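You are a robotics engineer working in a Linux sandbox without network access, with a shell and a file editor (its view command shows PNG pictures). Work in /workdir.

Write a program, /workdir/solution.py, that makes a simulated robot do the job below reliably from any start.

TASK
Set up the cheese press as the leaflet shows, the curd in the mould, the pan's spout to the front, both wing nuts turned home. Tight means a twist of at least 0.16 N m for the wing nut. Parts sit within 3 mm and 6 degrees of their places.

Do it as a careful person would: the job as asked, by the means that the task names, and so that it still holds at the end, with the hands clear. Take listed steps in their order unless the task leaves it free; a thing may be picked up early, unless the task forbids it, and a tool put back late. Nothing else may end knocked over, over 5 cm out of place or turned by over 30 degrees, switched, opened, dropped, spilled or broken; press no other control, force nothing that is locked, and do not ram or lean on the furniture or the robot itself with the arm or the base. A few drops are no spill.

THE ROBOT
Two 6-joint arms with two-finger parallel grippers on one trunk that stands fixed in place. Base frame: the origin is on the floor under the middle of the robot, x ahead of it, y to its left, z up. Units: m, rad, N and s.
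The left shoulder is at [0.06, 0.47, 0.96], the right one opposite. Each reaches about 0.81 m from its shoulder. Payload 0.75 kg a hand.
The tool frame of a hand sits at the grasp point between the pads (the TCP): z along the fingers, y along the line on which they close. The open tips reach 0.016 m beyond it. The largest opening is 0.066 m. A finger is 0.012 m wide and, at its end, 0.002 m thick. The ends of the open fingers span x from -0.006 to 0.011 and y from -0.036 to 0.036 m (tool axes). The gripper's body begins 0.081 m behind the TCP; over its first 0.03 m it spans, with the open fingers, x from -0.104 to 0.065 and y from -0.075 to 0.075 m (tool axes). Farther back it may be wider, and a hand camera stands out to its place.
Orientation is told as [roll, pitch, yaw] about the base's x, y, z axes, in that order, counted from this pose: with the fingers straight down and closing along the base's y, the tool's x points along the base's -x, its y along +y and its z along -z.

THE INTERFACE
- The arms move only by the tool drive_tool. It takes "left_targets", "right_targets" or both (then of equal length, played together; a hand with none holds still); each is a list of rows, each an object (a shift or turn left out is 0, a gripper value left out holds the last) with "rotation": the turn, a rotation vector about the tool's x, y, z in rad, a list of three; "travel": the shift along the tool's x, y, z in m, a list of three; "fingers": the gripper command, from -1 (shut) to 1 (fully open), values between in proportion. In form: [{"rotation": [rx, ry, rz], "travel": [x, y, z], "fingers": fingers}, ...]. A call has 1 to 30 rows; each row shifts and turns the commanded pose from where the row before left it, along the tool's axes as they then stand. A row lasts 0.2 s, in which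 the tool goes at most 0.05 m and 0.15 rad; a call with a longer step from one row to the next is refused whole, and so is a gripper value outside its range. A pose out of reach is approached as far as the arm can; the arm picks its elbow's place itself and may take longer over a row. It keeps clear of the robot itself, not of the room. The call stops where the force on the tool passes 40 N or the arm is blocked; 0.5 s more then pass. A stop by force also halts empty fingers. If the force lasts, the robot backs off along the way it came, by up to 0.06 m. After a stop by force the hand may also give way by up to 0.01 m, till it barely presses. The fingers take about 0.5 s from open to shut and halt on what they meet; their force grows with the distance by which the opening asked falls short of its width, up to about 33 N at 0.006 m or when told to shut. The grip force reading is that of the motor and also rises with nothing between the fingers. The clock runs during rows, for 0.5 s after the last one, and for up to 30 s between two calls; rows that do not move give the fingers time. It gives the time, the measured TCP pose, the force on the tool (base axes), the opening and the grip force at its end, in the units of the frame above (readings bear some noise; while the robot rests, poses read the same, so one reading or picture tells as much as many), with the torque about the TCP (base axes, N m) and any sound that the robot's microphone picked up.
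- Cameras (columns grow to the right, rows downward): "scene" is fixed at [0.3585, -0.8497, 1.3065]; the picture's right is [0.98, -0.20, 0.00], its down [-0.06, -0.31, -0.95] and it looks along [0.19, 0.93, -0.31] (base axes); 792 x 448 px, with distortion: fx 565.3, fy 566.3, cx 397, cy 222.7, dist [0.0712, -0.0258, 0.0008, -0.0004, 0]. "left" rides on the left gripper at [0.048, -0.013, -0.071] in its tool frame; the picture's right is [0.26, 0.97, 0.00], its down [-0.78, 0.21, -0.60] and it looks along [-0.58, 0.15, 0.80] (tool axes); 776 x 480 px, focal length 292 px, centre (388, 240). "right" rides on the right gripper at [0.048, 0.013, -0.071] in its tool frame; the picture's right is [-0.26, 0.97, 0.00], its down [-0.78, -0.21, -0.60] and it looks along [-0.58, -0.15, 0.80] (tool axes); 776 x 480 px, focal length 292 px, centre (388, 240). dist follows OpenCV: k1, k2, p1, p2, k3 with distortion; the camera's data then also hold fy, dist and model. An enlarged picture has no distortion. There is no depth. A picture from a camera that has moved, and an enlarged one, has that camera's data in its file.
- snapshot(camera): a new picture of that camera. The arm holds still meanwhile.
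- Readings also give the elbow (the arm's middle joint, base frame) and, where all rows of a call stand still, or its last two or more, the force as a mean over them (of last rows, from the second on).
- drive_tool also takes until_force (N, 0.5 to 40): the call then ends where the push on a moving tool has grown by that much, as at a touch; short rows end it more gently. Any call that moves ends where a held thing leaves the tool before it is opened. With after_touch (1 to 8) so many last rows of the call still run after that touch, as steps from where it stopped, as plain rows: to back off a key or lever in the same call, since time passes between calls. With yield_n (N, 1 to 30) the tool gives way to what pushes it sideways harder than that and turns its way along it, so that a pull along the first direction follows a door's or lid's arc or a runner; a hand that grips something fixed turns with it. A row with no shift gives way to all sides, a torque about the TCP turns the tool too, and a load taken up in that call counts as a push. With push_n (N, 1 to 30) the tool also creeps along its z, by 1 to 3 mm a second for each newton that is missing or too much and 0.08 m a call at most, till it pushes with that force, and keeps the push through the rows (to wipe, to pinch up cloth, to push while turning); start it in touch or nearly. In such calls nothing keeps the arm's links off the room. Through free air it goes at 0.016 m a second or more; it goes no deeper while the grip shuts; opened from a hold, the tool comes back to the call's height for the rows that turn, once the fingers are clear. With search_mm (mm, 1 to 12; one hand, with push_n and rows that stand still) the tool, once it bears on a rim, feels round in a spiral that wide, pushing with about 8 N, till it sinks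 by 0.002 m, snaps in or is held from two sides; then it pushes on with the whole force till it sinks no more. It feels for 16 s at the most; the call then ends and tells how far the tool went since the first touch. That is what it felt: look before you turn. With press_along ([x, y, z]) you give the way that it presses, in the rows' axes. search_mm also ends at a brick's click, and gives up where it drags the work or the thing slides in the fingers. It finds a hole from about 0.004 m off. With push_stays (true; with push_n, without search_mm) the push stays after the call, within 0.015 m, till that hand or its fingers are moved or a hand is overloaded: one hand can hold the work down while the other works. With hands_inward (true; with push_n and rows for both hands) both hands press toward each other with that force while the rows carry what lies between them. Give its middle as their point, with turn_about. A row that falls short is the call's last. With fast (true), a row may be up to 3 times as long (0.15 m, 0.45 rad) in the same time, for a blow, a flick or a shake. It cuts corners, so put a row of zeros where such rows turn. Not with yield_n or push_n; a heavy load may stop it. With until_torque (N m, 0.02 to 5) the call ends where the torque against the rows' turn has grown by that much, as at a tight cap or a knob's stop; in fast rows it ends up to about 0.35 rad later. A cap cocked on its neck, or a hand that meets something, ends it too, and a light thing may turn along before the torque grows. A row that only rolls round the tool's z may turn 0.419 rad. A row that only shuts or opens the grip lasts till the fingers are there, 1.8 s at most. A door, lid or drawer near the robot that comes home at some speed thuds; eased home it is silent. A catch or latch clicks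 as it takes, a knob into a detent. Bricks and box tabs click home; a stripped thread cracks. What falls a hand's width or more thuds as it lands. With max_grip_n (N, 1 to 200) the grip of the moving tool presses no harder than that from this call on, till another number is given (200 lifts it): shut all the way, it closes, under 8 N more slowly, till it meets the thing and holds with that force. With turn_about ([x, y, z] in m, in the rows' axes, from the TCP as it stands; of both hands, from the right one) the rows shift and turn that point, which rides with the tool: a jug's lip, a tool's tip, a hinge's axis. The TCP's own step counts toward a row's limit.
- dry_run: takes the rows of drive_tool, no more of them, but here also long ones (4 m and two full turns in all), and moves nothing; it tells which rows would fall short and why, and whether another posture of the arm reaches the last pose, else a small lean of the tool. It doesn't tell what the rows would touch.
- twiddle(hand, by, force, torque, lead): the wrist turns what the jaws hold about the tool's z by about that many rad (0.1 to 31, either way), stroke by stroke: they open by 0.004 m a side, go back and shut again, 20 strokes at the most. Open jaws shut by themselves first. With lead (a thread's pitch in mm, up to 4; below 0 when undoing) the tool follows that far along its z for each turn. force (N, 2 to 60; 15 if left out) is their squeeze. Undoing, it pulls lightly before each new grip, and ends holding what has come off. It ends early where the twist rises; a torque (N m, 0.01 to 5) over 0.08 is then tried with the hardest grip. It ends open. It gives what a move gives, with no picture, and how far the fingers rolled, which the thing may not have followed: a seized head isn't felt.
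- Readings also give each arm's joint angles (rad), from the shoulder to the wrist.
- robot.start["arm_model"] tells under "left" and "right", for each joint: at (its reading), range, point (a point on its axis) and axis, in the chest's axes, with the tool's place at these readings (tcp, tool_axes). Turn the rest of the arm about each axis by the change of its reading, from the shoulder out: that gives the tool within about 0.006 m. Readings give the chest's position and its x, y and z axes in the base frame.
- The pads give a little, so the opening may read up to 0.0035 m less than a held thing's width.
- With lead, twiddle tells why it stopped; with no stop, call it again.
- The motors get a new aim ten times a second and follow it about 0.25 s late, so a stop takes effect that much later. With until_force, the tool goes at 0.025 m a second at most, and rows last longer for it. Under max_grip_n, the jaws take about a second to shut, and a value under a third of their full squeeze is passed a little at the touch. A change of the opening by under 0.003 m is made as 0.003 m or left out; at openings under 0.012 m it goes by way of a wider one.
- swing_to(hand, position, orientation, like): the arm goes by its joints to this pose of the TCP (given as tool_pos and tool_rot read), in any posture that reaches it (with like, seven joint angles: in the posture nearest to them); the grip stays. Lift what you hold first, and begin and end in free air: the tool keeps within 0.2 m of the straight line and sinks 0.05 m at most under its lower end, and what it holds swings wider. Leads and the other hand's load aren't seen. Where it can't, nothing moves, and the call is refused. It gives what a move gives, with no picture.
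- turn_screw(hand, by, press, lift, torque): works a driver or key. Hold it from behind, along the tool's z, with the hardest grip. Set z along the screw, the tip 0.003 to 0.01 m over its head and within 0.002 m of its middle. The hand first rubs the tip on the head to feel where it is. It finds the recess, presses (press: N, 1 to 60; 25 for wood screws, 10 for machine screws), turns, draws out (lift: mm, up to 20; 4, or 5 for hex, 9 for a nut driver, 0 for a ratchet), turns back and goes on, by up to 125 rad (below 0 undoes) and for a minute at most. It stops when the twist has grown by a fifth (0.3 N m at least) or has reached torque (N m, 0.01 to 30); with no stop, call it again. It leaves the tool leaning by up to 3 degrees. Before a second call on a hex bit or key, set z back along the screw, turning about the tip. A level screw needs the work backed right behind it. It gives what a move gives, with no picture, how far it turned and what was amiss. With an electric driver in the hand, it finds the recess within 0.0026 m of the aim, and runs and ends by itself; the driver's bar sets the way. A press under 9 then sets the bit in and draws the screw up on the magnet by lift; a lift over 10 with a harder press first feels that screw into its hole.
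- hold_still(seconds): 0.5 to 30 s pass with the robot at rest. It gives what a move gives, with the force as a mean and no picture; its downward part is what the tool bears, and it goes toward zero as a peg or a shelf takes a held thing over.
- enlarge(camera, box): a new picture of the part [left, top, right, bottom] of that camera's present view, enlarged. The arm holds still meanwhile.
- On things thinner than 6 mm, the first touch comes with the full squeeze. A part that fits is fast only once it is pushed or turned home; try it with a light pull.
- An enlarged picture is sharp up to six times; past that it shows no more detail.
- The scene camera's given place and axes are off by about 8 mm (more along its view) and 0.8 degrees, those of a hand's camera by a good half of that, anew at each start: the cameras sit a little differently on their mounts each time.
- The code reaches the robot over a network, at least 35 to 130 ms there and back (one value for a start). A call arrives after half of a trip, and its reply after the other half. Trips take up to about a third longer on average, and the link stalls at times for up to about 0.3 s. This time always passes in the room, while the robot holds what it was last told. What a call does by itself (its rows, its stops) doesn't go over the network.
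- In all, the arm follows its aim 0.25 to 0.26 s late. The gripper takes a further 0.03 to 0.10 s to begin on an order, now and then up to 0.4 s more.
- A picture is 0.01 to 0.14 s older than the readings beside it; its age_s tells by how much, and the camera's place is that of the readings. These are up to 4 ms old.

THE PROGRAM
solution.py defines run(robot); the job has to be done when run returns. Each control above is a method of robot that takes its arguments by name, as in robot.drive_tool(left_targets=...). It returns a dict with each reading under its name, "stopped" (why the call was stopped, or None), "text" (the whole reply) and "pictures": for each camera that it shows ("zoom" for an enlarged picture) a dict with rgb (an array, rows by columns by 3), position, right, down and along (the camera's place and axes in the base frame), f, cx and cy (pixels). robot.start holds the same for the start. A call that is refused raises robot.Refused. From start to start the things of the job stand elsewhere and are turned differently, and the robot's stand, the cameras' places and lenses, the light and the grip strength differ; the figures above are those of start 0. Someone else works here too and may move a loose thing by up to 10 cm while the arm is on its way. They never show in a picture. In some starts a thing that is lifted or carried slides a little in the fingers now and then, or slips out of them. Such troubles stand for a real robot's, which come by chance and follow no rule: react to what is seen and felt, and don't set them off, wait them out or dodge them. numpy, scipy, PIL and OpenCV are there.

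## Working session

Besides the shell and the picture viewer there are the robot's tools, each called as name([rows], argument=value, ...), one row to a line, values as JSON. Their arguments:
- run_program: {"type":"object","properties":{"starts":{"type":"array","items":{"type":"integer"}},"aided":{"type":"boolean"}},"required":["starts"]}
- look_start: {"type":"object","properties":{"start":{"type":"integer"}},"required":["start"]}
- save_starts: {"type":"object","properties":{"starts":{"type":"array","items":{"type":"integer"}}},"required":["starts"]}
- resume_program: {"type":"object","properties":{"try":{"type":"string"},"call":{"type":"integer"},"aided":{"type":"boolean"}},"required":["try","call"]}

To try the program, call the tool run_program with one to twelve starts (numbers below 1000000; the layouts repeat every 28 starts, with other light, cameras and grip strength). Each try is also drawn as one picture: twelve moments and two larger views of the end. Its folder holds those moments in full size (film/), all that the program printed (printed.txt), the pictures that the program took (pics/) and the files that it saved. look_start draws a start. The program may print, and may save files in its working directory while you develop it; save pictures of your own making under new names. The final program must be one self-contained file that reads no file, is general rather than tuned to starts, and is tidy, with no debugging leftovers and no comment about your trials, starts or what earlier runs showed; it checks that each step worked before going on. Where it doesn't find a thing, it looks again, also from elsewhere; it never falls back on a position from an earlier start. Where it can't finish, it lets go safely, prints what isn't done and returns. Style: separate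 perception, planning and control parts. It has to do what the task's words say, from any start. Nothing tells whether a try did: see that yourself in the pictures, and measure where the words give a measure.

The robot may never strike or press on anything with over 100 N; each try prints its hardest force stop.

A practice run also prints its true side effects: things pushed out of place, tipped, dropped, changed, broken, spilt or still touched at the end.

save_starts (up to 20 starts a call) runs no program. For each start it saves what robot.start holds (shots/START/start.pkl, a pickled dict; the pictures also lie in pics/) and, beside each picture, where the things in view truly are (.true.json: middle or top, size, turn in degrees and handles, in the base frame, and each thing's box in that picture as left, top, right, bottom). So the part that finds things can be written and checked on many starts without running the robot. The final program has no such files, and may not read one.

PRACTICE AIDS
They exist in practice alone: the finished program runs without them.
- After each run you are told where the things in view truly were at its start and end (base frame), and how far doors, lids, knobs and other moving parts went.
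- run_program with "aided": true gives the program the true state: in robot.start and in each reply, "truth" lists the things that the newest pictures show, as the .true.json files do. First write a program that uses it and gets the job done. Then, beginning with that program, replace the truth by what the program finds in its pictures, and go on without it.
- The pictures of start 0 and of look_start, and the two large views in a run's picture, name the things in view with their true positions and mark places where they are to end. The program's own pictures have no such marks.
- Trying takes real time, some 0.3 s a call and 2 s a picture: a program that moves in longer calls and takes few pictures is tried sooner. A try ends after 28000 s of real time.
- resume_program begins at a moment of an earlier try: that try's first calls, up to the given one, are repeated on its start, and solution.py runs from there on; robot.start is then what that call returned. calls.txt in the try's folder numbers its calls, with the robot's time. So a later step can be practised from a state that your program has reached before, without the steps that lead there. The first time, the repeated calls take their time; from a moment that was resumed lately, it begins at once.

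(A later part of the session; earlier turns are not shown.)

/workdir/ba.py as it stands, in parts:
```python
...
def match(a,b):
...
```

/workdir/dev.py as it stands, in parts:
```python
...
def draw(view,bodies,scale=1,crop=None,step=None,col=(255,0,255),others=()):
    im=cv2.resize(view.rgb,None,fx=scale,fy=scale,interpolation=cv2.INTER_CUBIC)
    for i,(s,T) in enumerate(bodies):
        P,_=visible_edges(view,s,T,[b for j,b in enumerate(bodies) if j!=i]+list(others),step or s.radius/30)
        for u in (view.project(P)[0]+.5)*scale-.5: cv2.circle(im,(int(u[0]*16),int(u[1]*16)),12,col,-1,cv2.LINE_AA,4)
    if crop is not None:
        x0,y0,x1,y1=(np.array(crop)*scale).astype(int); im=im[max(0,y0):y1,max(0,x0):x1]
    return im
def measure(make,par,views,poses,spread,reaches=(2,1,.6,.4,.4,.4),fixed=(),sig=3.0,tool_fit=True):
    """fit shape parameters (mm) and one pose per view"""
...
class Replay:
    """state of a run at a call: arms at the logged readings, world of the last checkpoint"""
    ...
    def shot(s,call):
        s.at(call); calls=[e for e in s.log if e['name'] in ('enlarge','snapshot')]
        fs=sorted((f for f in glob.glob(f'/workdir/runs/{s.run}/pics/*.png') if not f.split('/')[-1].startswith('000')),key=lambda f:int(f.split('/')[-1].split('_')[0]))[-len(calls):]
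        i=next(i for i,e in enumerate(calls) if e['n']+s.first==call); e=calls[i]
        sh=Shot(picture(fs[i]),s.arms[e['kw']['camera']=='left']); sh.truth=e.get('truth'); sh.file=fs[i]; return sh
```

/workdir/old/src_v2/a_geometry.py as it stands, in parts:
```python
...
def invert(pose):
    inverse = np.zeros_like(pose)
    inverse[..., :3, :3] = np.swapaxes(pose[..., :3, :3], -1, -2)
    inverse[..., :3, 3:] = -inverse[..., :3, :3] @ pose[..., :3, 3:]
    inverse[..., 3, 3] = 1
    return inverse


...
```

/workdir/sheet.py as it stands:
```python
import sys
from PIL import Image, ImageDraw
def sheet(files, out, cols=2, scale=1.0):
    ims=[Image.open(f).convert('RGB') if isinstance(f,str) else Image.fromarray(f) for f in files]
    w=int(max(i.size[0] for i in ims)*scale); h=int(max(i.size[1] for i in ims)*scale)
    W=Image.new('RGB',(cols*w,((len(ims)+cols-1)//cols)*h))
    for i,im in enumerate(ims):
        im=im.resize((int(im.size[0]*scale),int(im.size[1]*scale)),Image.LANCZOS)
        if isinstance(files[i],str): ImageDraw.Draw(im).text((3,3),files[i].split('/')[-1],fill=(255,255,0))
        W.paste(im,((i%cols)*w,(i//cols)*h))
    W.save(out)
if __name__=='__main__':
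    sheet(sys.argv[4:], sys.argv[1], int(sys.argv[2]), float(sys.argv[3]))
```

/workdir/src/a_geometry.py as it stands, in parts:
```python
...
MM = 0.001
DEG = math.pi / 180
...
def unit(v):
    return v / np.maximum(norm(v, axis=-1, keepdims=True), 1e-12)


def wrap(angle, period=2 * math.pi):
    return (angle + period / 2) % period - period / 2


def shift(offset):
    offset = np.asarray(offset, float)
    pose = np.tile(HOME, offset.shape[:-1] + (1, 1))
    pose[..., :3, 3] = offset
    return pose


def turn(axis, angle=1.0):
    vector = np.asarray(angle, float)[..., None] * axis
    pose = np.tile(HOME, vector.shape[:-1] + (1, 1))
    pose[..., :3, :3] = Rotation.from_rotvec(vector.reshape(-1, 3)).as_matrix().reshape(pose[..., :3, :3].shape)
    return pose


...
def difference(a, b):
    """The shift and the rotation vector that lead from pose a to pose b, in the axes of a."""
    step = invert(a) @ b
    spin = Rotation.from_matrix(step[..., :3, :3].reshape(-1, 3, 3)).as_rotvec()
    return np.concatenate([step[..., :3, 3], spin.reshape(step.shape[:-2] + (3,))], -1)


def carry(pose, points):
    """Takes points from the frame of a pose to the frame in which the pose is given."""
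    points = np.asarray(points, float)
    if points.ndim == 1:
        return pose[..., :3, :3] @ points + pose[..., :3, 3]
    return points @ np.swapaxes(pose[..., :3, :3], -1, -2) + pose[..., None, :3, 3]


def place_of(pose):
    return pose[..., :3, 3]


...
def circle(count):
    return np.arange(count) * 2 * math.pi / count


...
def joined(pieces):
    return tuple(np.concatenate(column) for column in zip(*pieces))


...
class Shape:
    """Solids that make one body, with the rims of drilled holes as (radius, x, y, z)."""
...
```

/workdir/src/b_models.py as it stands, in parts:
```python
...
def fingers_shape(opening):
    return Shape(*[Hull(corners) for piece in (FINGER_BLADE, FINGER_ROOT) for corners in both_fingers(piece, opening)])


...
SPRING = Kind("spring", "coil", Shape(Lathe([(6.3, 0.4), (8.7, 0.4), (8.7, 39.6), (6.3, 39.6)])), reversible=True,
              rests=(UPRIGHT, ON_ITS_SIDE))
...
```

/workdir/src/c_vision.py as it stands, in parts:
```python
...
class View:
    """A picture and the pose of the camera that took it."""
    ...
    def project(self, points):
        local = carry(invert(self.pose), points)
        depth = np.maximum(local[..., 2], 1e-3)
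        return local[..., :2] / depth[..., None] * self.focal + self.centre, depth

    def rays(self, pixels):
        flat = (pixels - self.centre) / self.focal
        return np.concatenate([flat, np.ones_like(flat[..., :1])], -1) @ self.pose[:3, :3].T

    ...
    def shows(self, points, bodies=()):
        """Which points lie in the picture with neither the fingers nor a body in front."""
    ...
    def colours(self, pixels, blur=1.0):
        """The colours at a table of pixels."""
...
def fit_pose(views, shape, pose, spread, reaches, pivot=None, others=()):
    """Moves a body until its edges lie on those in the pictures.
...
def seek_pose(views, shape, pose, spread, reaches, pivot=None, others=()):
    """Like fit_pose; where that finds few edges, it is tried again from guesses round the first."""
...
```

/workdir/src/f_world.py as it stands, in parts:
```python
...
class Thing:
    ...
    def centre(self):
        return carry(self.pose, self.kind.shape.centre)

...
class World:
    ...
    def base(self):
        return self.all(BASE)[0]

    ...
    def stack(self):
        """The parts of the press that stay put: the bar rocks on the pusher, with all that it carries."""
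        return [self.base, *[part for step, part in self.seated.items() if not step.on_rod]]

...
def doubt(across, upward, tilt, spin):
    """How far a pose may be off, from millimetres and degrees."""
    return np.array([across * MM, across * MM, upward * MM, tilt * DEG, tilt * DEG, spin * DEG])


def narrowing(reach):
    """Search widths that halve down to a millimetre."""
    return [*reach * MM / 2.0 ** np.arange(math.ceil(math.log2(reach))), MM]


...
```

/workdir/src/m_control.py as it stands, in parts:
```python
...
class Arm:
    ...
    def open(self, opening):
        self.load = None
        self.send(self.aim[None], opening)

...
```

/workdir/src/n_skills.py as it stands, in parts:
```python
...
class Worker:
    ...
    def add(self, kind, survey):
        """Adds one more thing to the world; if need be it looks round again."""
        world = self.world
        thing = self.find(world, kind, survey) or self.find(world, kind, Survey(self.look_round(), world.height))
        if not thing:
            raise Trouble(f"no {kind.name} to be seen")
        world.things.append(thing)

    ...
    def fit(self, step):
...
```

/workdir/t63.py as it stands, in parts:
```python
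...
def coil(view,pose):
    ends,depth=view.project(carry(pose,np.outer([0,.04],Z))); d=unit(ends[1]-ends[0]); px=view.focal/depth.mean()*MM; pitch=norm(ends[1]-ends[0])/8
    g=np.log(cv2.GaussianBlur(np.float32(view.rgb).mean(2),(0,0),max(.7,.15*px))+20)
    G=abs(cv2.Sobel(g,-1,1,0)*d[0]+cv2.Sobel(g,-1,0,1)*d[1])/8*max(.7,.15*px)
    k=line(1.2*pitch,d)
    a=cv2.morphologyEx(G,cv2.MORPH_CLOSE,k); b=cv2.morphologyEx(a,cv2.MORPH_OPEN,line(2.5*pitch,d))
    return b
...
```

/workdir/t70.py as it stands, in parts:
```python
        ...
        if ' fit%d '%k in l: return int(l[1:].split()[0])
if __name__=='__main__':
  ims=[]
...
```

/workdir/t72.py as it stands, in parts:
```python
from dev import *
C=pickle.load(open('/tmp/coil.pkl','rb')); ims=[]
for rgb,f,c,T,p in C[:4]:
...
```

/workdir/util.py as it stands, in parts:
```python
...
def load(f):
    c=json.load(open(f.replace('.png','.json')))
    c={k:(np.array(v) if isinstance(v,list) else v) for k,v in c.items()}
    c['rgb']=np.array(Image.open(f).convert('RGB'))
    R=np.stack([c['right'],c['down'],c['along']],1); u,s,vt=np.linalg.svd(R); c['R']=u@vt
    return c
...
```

View /workdir/o.png

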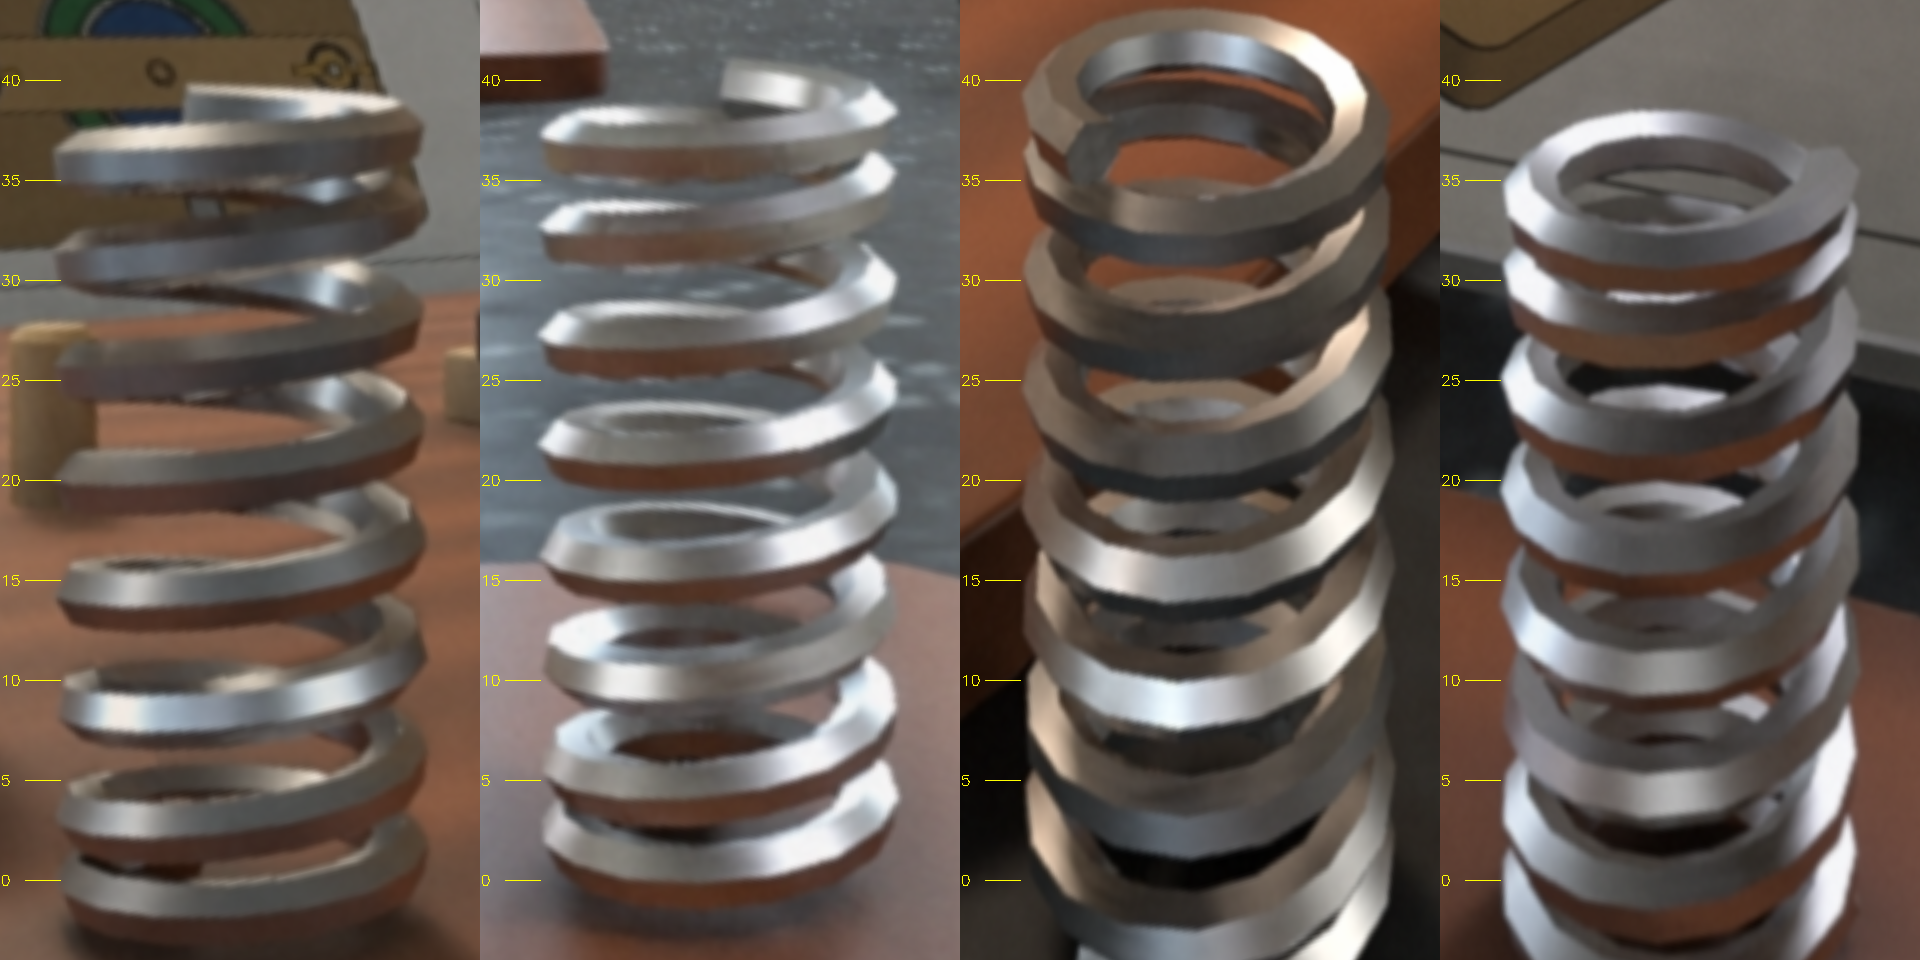

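```bash
cd /workdir; cat > t71.py <<'E'
from dev import *
class Coil(Lathe):
    def __init__(self, radius, wire, heights):
        super().__init__([(radius - wire, 0), (radius + wire, 0), (radius + wire, 40), (radius - wire, 40)])
        self.radius, self.wire, self.heights = radius * MM, wire * MM, np.array(heights) * MM
        self.turns=np.arange(len(heights))
        turns = np.linspace(0, self.turns[-1], 20 * 8)
        outward = turn(Z, 2 * math.pi * turns)[:, :3, 0]
        wire = self.radius * outward + np.outer(np.interp(turns,self.turns,self.heights), Z)
        ridges = [wire + self.wire * (math.cos(a)*outward+math.sin(a)*Z) for a in circle(5)]
        self.e=joined([((r[1:] + r[:-1]) / 2, unit(np.diff(r, axis=0))) for r in ridges])
    def edges(self, _eye, step): return self.e
    def entry(self, eye, rays):
        middle = ((self.a[:, 1].mean() * Z - eye) @ rays.T) / (rays ** 2).sum(1)
        t = middle + np.arange(-22, 22, 0.5)[:, None] * MM / norm(rays, axis=1)
        x, y, z = (eye + t[..., None] * rays).transpose(2, 0, 1)
        rise = np.interp(z,self.heights,self.turns)
        turns = rise - wrap(rise - np.arctan2(y, x) / (2 * math.pi), 1)
        inside = np.hypot(np.hypot(x, y) - self.radius, z-np.interp(turns,self.turns,self.heights,np.inf,np.inf)) < 0.85 * self.wire
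        return np.where(inside, t, np.inf).min(0)
def mk(i=0,R=7.3,w=1.45,h0=18.6,h1=15.1,h2=10.4,h3=5.2):
    s=Shape(Coil(R,w,20+np.array([-h0,-h1,-h2,-h3,0,h3,h2,h1,h0]))); s.is_round=False; return s
def cases():
    return [(View(dict(rgb=rgb,f=f,cx=c[0]+.5,cy=c[1]+.5),T),p) for rgb,f,c,T,p in pickle.load(open('/tmp/coil.pkl','rb'))]
if __name__=='__main__':
    C=cases(); S=mk(); R=[]
    for v,p in C:
        s=unit((p[:3,3]-v.eye)); fits=[fit_pose([v],S,shift(k*MM*Z+d*MM*s)@p@turn(Z,a),doubt(1.5,1,1,20),narrowing(1.5)) for a in circle(8) for k in (-2.5,0,2.5) for d in (-6,0,6)]
        fits.sort(key=lambda f:-f[1]); print(np.array([f[1] for f in fits])[[0,1,2,3,5,10,30]],difference(p,fits[0][0])[:3]*1e3); R.append(fits[0][0])
    par=dict(R=7.3,w=1.45,h1=15.1,h2=10.4,h3=5.2)
    for it in range(2): par,R=measure(mk,par,[v for v,_ in C],R,doubt(3,3,1,20),reaches=(.8,.6,.4),sig=.5)
    pickle.dump(R,open('/tmp/coilR.pkl','wb'))
    ims=[]
    for (v,_),q in zip(C,R):
        c=v.project(carry(q,.02*Z))[0]; ims.append(draw(v,[(mk(**par),q)],2,crop=(c[0]-130,max(0,c[1]-190),c[0]+130,c[1]+190)))
    sheet(ims[:4],'o.png',4,.9)
E
time python3 t71.py
```

```text
[0.45 0.45 0.44 0.44 0.42 0.36 0.3 ] [-7.13  5.15  1.25]
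[0.47 0.46 0.46 0.45 0.45 0.43 0.33] [-0.37 -3.15  1.65]
[0.52 0.51 0.51 0.51 0.49 0.45 0.34] [-3.24  3.8   3.97]
[0.48 0.48 0.46 0.46 0.44 0.42 0.36] [-1.37 -0.56 -1.84]
[0.59 0.59 0.58 0.58 0.57 0.54 0.43] [-1.75 -0.57  3.03]
[0.47 0.47 0.45 0.44 0.43 0.39 0.32] [-3.95  4.62  5.1 ]
R=7.48(0.03) w=1.47(0.01) h1=15.60(0.04) h2=10.64(0.03) h3=5.39(0.02) support 0.33
R=7.54(0.03) w=1.46(0.01) h1=15.59(0.04) h2=10.71(0.03) h3=5.43(0.02) support 0.33
real	0m16.945s
user	0m31.963s
sys	0m0.172s
```

View /workdir/o.png

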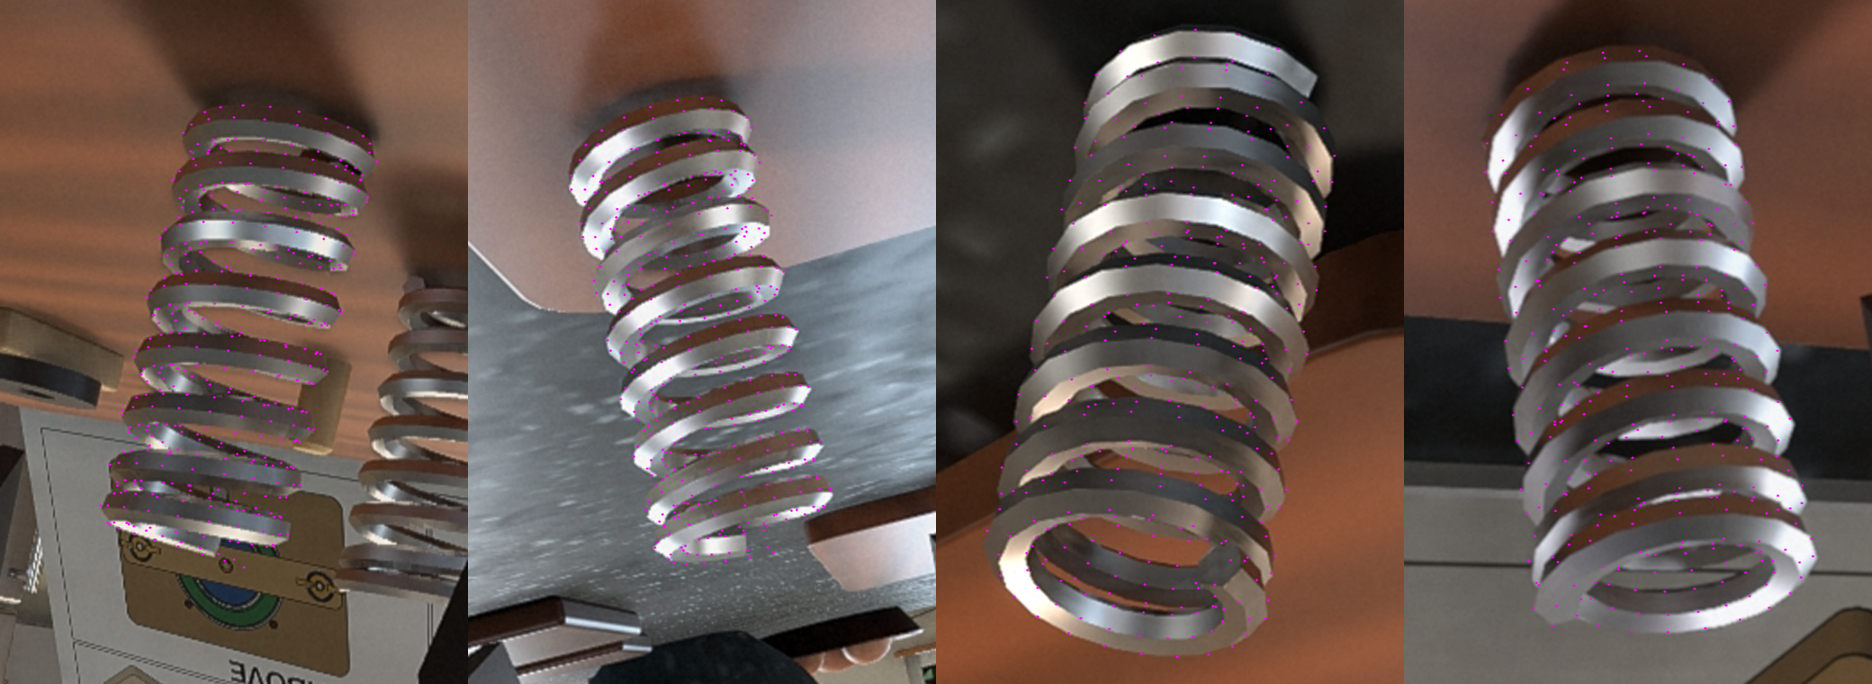

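```bash
cd /workdir; cat > t73.py <<'E'
from dev import *
import re
out=[]
for s in (1,3,5,6,7,8,10):
    run='032_start%d'%s; seen=set(); r=None; cnt=0
    for l in open(f'runs/{run}/log.txt'):
        m=re.match(r'#(\d+).* fit(\d+) (thing|on_guide) spring v1 sup (\S+)',l)
        if not m or int(m[1]) in seen: continue
        c=int(m[1]); seen.add(c); cnt+=1
        if cnt>9: break
        r=Replay(run,c); sh=r.shot(c)
        T=[t for t in sh.truth if t['name']=='press spring']
        if not T: print(run,c,'no truth'); continue
        # offset between calibrated and true frame, from the base
        b=[t for e in r.log if e['n']<=c for t in (e.get('truth') or []) if t['name']=='press base'][-1]
        off=place_of(r.world.base.pose)-[*b['centre'][:2],b['foot_top_z'][0]]
        g=min(T,key=lambda t:norm(sh.project(np.array(t['centre'])+off)[0]-[388,240]))
        out.append((run,c,m[3],float(m[4]),dict(rgb=sh.rgb,f=sh.focal,cx=sh.centre[0]+.5,cy=sh.centre[1]+.5),sh.pose,sh.tool,sh.arm.opening,g,off))
        print(run,c,m[3],m[4],g['tilt'],(np.array(g['centre'])-b['centre'])*1e3)
pickle.dump(out,open('/tmp/springs2.pkl','wb'))
E
python3 t73.py | awk '{printf "%s | ", $0} NR%2==0{print ""}'
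```

```text
032_start1 421 thing 0.32 0 [ 122. -174.  -87.] | 032_start1 423 thing 0.36 0 [ 122. -174.  -87.] | 
032_start1 439 thing 0.41 0 [ -29. -219.  -87.] | 032_start1 444 thing 0.26 0 [ -29. -219.  -87.] | 
032_start1 456 thing 0.31 0 [ -29. -219.  -87.] | 032_start1 458 thing 0.41 0 [ -29. -219.  -87.] | 
032_start1 474 on_guide 0.36 0 [-4. 95. 75.] | 032_start1 485 thing 0.29 0 [  22. -223.  -87.] | 
032_start1 496 thing 0.27 0 [  22. -223.  -87.] | 032_start3 365 thing 0.26 0 [ 210. -206.  -87.] | 
032_start3 375 thing 0.25 0 [ 210. -206.  -87.] | 032_start3 385 thing 0.28 0 [ 210. -206.  -87.] | 
032_start3 395 thing 0.26 0 [ 210. -206.  -87.] | 032_start3 405 thing 0.28 0 [ 210. -206.  -87.] | 
032_start3 415 thing 0.29 0 [ 210. -206.  -87.] | 032_start5 349 thing 0.32 0 [ -61. -201.  -97.] | 
032_start5 351 thing 0.34 0 [ -61. -201.  -97.] | 032_start5 371 on_guide 0.31 0 [-8. 96. 75.] | 
032_start5 375 thing 0.23 0 [ 203. -269.  -87.] | 032_start5 385 thing 0.26 0 [ 203. -269.  -87.] | 
032_start5 395 thing 0.27 0 [ 203. -269.  -87.] | 032_start5 405 thing 0.29 0 [ 203. -269.  -87.] | 
032_start5 415 thing 0.30 0 [ 203. -269.  -87.] | 032_start5 425 thing 0.27 0 [ 203. -269.  -87.] | 
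032_start6 358 thing 0.30 0 [ 153. -362.  -87.] | 032_start6 360 thing 0.32 0 [ 153. -362.  -87.] | 
032_start6 370 thing 0.29 0 [ -52. -251.  -87.] | 032_start6 423 thing 0.18 0 [ -52. -251.  -87.] | 
032_start6 476 thing 0.23 0 [ -52. -251.  -87.] | 032_start6 529 thing 0.26 0 [ -52. -251.  -87.] | 
032_start6 583 thing 0.16 0 [ -52. -251.  -87.] | 032_start6 636 thing 0.21 0 [ -52. -251.  -87.] | 
032_start7 9 thing 0.48 0 [  18. -161.  -87.] | 032_start7 11 thing 0.40 0 [  18. -161.  -87.] | 
032_start7 20 thing 0.50 0 [ -70. -204.  -87.] | 032_start7 345 thing 0.29 0 [ -10. -199.  -87.] | 
032_start7 355 thing 0.32 0 [ -10. -199.  -87.] | 032_start7 357 thing 0.43 0 [ -10. -199.  -87.] | 
032_start7 394 on_guide 0.42 0 [10. 94. 75.] | 032_start7 396 thing 0.38 0 [ -62. -372.  -97.] | 
032_start7 398 thing 0.39 0 [ -62. -372.  -97.] | 032_start8 397 thing 0.20 90 [ 207. -315. -109.] | 
032_start8 411 thing 0.30 90 [ 207. -315. -109.] | 032_start8 413 thing 0.33 90 [ 207. -315. -109.] | 
032_start8 430 on_guide 0.37 180 [-94.  -4.  75.] | 032_start8 432 thing 0.49 0 [  -4. -439.  -87.] | 
032_start8 434 thing 0.47 0 [  -4. -439.  -87.] | 032_start8 444 thing 0.51 0 [ -41. -215.  -87.] | 
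032_start8 449 thing 0.35 0 [ -41. -215.  -87.] | 032_start8 451 thing 0.38 0 [ -41. -215.  -87.] | 
032_start10 262 thing 0.28 0 [ -71. -149.  -97.] | 032_start10 275 thing 0.30 0 [ -71. -149.  -97.] | 
032_start10 287 thing 0.33 0 [ -71. -149.  -97.] | 032_start10 289 thing 0.34 0 [ -71. -149.  -97.] | 
032_start10 309 on_guide 0.28 0 [94. 16. 75.] | 032_start10 320 thing 0.30 0 [  17. -304.  -87.] | 
032_start10 322 thing 0.41 0 [  17. -304.  -87.] | 032_start10 364 on_guide 0.41 0 [-92. -16.  75.] | 
```

```bash
cd /workdir; cat > t74.py <<'E'
from dev import *
C=pickle.load(open('/tmp/springs2.pkl','rb'))
def coiling(view,pose):
    eye=carry(invert(pose),view.eye)
    z,ang=np.meshgrid(np.arange(6,33,.25)*MM,np.arange(-50,51,10)*DEG+math.atan2(eye[1],eye[0]))
    P=carry(pose,np.stack([8.7*MM*np.cos(ang),8.7*MM*np.sin(ang),z],-1))
    g=np.log(view.colours(view.project(P)[0])+20); g=g-g.mean(1,keepdims=True)
    ok=view.shows(P.reshape(-1,3)).reshape(z.shape); g*=ok[...,None]
    ph=2*math.pi*z/(5.35*MM)-ang
    pw=sum(abs((g*np.exp(1j*k*ph)[...,None]).sum((0,1)))**2 for k in (1,2)).sum()*2/max(ok.sum(),1)
    pw1=sum(abs((g*np.exp(1j*k*ph)[...,None]).sum(1))**2*2/np.maximum(ok.sum(1),30)[:,None] for k in (1,2)).sum()
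    tot=(g**2).sum()+0.05**2*g.size
    return pw/tot,pw1/tot
def case(c):
    v=View(c[4],c[5]); v.blockers=[(fingers_shape(c[7]),c[6])]; t=c[8]
    pose=shift(np.array(t['centre'])+c[9])@shift([0,0,-.02]); return v,pose
def mt(v,pose):
    sight=unit(carry(pose,.02*Z)-v.eye); middle=shift(carry(pose,.02*Z))@turn(Z,math.atan2(sight[1],sight[0]))
    return seek_pose([v],SPRING.shape,pose,doubt(4,1.5,4,8)*[sight[2]**4,1,.3,0,0,1],narrowing(10),middle)
if __name__=='__main__':
  rng=np.random.default_rng(0)
  for c in C:
    if c[8]['tilt']==90: continue
    v,pose=case(c); p,s=mt(v,pose); el=math.asin(-unit(carry(pose,.02*Z)-v.eye)[2])/DEG
    o='%s %d %s el %.0f s %.2f c %.2f %.2f d %.1f |'%(c[0][9:],c[1],c[2][0],el,s,*coiling(v,p),norm(place_of(p)-place_of(pose))*1e3)
    for k in (-1,1):
        side=unit(np.cross(Z,v.eye-place_of(pose))); q,s=mt(v,shift(k*.035*side)@pose); o+=' neg %.2f c %.2f %.2f'%(s,*coiling(v,q))
    print(o)
E
time python3 t74.py
```

```text
1 421 t el 48 s 0.34 c 0.22 0.44 d 1.3 | neg 0.11 c 0.01 0.03 neg 0.14 c 0.01 0.05
1 423 t el 42 s 0.35 c 0.18 0.39 d 2.2 | neg 0.11 c 0.01 0.04 neg 0.23 c 0.00 0.02
1 439 t el 48 s 0.36 c 0.13 0.26 d 2.4 | neg 0.12 c 0.00 0.03 neg 0.11 c 0.01 0.04
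1 444 t el 10 s 0.32 c 0.16 0.24 d 1.1 | neg 0.17 c 0.00 0.03 neg 0.12 c 0.02 0.07
1 456 t el 9 s 0.36 c 0.15 0.24 d 1.5 | neg 0.26 c 0.02 0.05 neg 0.13 c 0.02 0.07
1 458 t el 4 s 0.38 c 0.14 0.23 d 1.2 | neg 0.32 c 0.01 0.04 neg 0.24 c 0.01 0.06
1 474 o el 8 s 0.31 c 0.05 0.35 d 0.9 | neg 0.31 c 0.05 0.10 neg 0.25 c 0.03 0.09
1 485 t el 30 s 0.28 c 0.16 0.29 d 1.1 | neg 0.09 c 0.01 0.04 neg 0.08 c 0.00 0.01
1 496 t el 29 s 0.30 c 0.16 0.30 d 1.0 | neg 0.10 c 0.01 0.04 neg 0.12 c 0.00 0.01
3 365 t el 16 s 0.25 c 0.34 0.44 d 0.3 | neg 0.14 c 0.01 0.03 neg 0.18 c 0.01 0.03
3 375 t el 14 s 0.29 c 0.37 0.45 d 1.3 | neg 0.13 c 0.03 0.07 neg 0.16 c 0.01 0.03
3 385 t el 15 s 0.26 c 0.38 0.46 d 0.4 | neg 0.12 c 0.02 0.05 neg 0.19 c 0.01 0.03
3 395 t el 15 s 0.28 c 0.38 0.46 d 1.3 | neg 0.15 c 0.01 0.04 neg 0.17 c 0.01 0.03
3 405 t el 14 s 0.30 c 0.37 0.45 d 1.3 | neg 0.14 c 0.04 0.06 neg 0.16 c 0.01 0.03
3 415 t el 13 s 0.27 c 0.38 0.47 d 0.4 | neg 0.14 c 0.03 0.05 neg 0.13 c 0.01 0.02
5 349 t el 40 s 0.32 c 0.31 0.42 d 1.0 | neg 0.05 c 0.00 0.02 neg 0.10 c 0.00 0.03
5 351 t el 36 s 0.43 c 0.16 0.24 d 1.5 | neg 0.16 c 0.00 0.02 neg 0.21 c 0.00 0.06
5 371 o el 40 s 0.27 c 0.42 0.48 d 1.6 | neg 0.14 c 0.01 0.07 neg 0.19 c 0.01 0.03
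5 375 t el 15 s 0.25 c 0.29 0.36 d 2.5 | neg 0.16 c 0.00 0.01 neg 0.07 c 0.02 0.04
5 385 t el 16 s 0.26 c 0.28 0.36 d 2.3 | neg 0.12 c 0.04 0.05 neg 0.06 c 0.02 0.06
5 395 t el 16 s 0.31 c 0.26 0.36 d 2.3 | neg 0.15 c 0.00 0.01 neg 0.09 c 0.02 0.04
5 405 t el 16 s 0.30 c 0.27 0.36 d 2.3 | neg 0.12 c 0.02 0.04 neg 0.06 c 0.03 0.05
5 415 t el 16 s 0.28 c 0.27 0.36 d 2.4 | neg 0.16 c 0.00 0.01 neg 0.09 c 0.02 0.04
5 425 t el 16 s 0.28 c 0.29 0.37 d 2.3 | neg 0.15 c 0.00 0.01 neg 0.05 c 0.03 0.05
6 358 t el 39 s 0.35 c 0.19 0.37 d 4.0 | neg 0.16 c 0.02 0.04 neg 0.10 c 0.00 0.01
6 360 t el 34 s 0.32 c 0.16 0.31 d 3.8 | neg 0.21 c 0.00 0.01 neg 0.14 c 0.00 0.01
6 370 t el 39 s 0.31 c 0.17 0.35 d 2.4 | neg 0.16 c 0.00 0.01 neg 0.03 c 0.00 0.01
6 423 t el 28 s 0.24 c 0.20 0.34 d 0.5 | neg 0.08 c 0.01 0.03 neg 0.03 c 0.00 0.01
6 476 t el 26 s 0.25 c 0.17 0.32 d 0.6 | neg 0.07 c 0.01 0.06 neg 0.03 c 0.01 0.01
6 529 t el 28 s 0.26 c 0.18 0.33 d 0.3 | neg 0.10 c 0.01 0.02 neg 0.02 c 0.00 0.01
6 583 t el 27 s 0.23 c 0.19 0.34 d 0.6 | neg 0.07 c 0.01 0.07 neg 0.02 c 0.00 0.01
6 636 t el 26 s 0.25 c 0.17 0.30 d 0.7 | neg 0.06 c 0.01 0.05 neg 0.04 c 0.01 0.01
7 9 t el 58 s 0.50 c 0.04 0.17 d 1.6 | neg 0.11 c 0.00 0.02 neg 0.04 c 0.00 0.00
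7 11 t el 53 s 0.41 c 0.06 0.22 d 1.6 | neg 0.20 c 0.00 0.02 neg 0.08 c 0.01 0.05
7 20 t el 58 s 0.51 c 0.04 0.18 d 1.4 | neg 0.14 c 0.00 0.01 neg 0.01 c 0.00 0.00
7 345 t el 2 s 0.32 c 0.08 0.24 d 1.3 | neg 0.15 c 0.00 0.01 neg 0.17 c 0.02 0.07
7 355 t el 8 s 0.34 c 0.16 0.27 d 1.6 | neg 0.11 c 0.01 0.05 neg 0.23 c 0.07 0.10
7 357 t el 3 s 0.41 c 0.20 0.29 d 0.6 | neg 0.21 c 0.00 0.03 neg 0.30 c 0.01 0.04
7 394 o el 9 s 0.29 c 0.14 0.30 d 0.4 | neg 0.23 c 0.01 0.04 neg 0.39 c 0.02 0.06
7 396 t el 40 s 0.35 c 0.31 0.41 d 1.1 | neg 0.08 c 0.01 0.02 neg 0.02 c 0.00 0.01
7 398 t el 35 s 0.37 c 0.28 0.37 d 0.6 | neg 0.23 c 0.00 0.04 neg 0.06 c 0.00 0.01
8 430 o el 46 s 0.27 c 0.05 0.16 d 1.3 | neg 0.09 c 0.00 0.03 neg 0.01 c 0.00 0.02
8 432 t el 70 s 0.50 c 0.00 0.01 d 7.3 | neg 0.09 c 0.00 0.01 neg 0.11 c 0.01 0.02
8 434 t el 63 s 0.51 c 0.02 0.06 d 7.4 | neg 0.82 c 0.00 0.00 neg 0.46 c 0.00 0.00
8 444 t el 70 s 0.52 c 0.01 0.03 d 3.7 | neg 0.10 c 0.00 0.01 neg 0.02 c 0.01 0.01
8 449 t el 18 s 0.30 c 0.09 0.20 d 1.9 | neg 0.07 c 0.01 0.03 neg 0.21 c 0.00 0.01
8 451 t el 16 s 0.32 c 0.08 0.16 d 1.5 | neg 0.15 c 0.00 0.04 neg 0.20 c 0.02 0.03
10 262 t el 19 s 0.31 c 0.25 0.35 d 1.5 | neg 0.21 c 0.03 0.13 neg 0.25 c 0.01 0.02
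10 275 t el 18 s 0.30 c 0.20 0.28 d 0.3 | neg 0.16 c 0.02 0.10 neg 0.17 c 0.01 0.01
10 287 t el 18 s 0.33 c 0.25 0.33 d 1.4 | neg 0.18 c 0.01 0.08 neg 0.16 c 0.01 0.01
10 289 t el 13 s 0.37 c 0.18 0.23 d 1.5 | neg 0.24 c 0.01 0.07 neg 0.20 c 0.00 0.01
10 309 o el 20 s 0.25 c 0.24 0.39 d 1.2 | neg 0.25 c 0.01 0.07 neg 0.18 c 0.00 0.07
10 320 t el 14 s 0.32 c 0.31 0.39 d 3.6 | neg 0.05 c 0.09 0.11 neg 0.14 c 0.02 0.07
10 322 t el 10 s 0.40 c 0.12 0.18 d 2.9 | neg 0.19 c 0.04 0.05 neg 0.18 c 0.00 0.05
10 364 o el 13 s 0.27 c 0.24 0.38 d 1.1 | neg 0.26 c 0.03 0.05 neg 0.17 c 0.00 0.03
real	2m26.613s
user	4m42.114s
sys	0m1.764s
```

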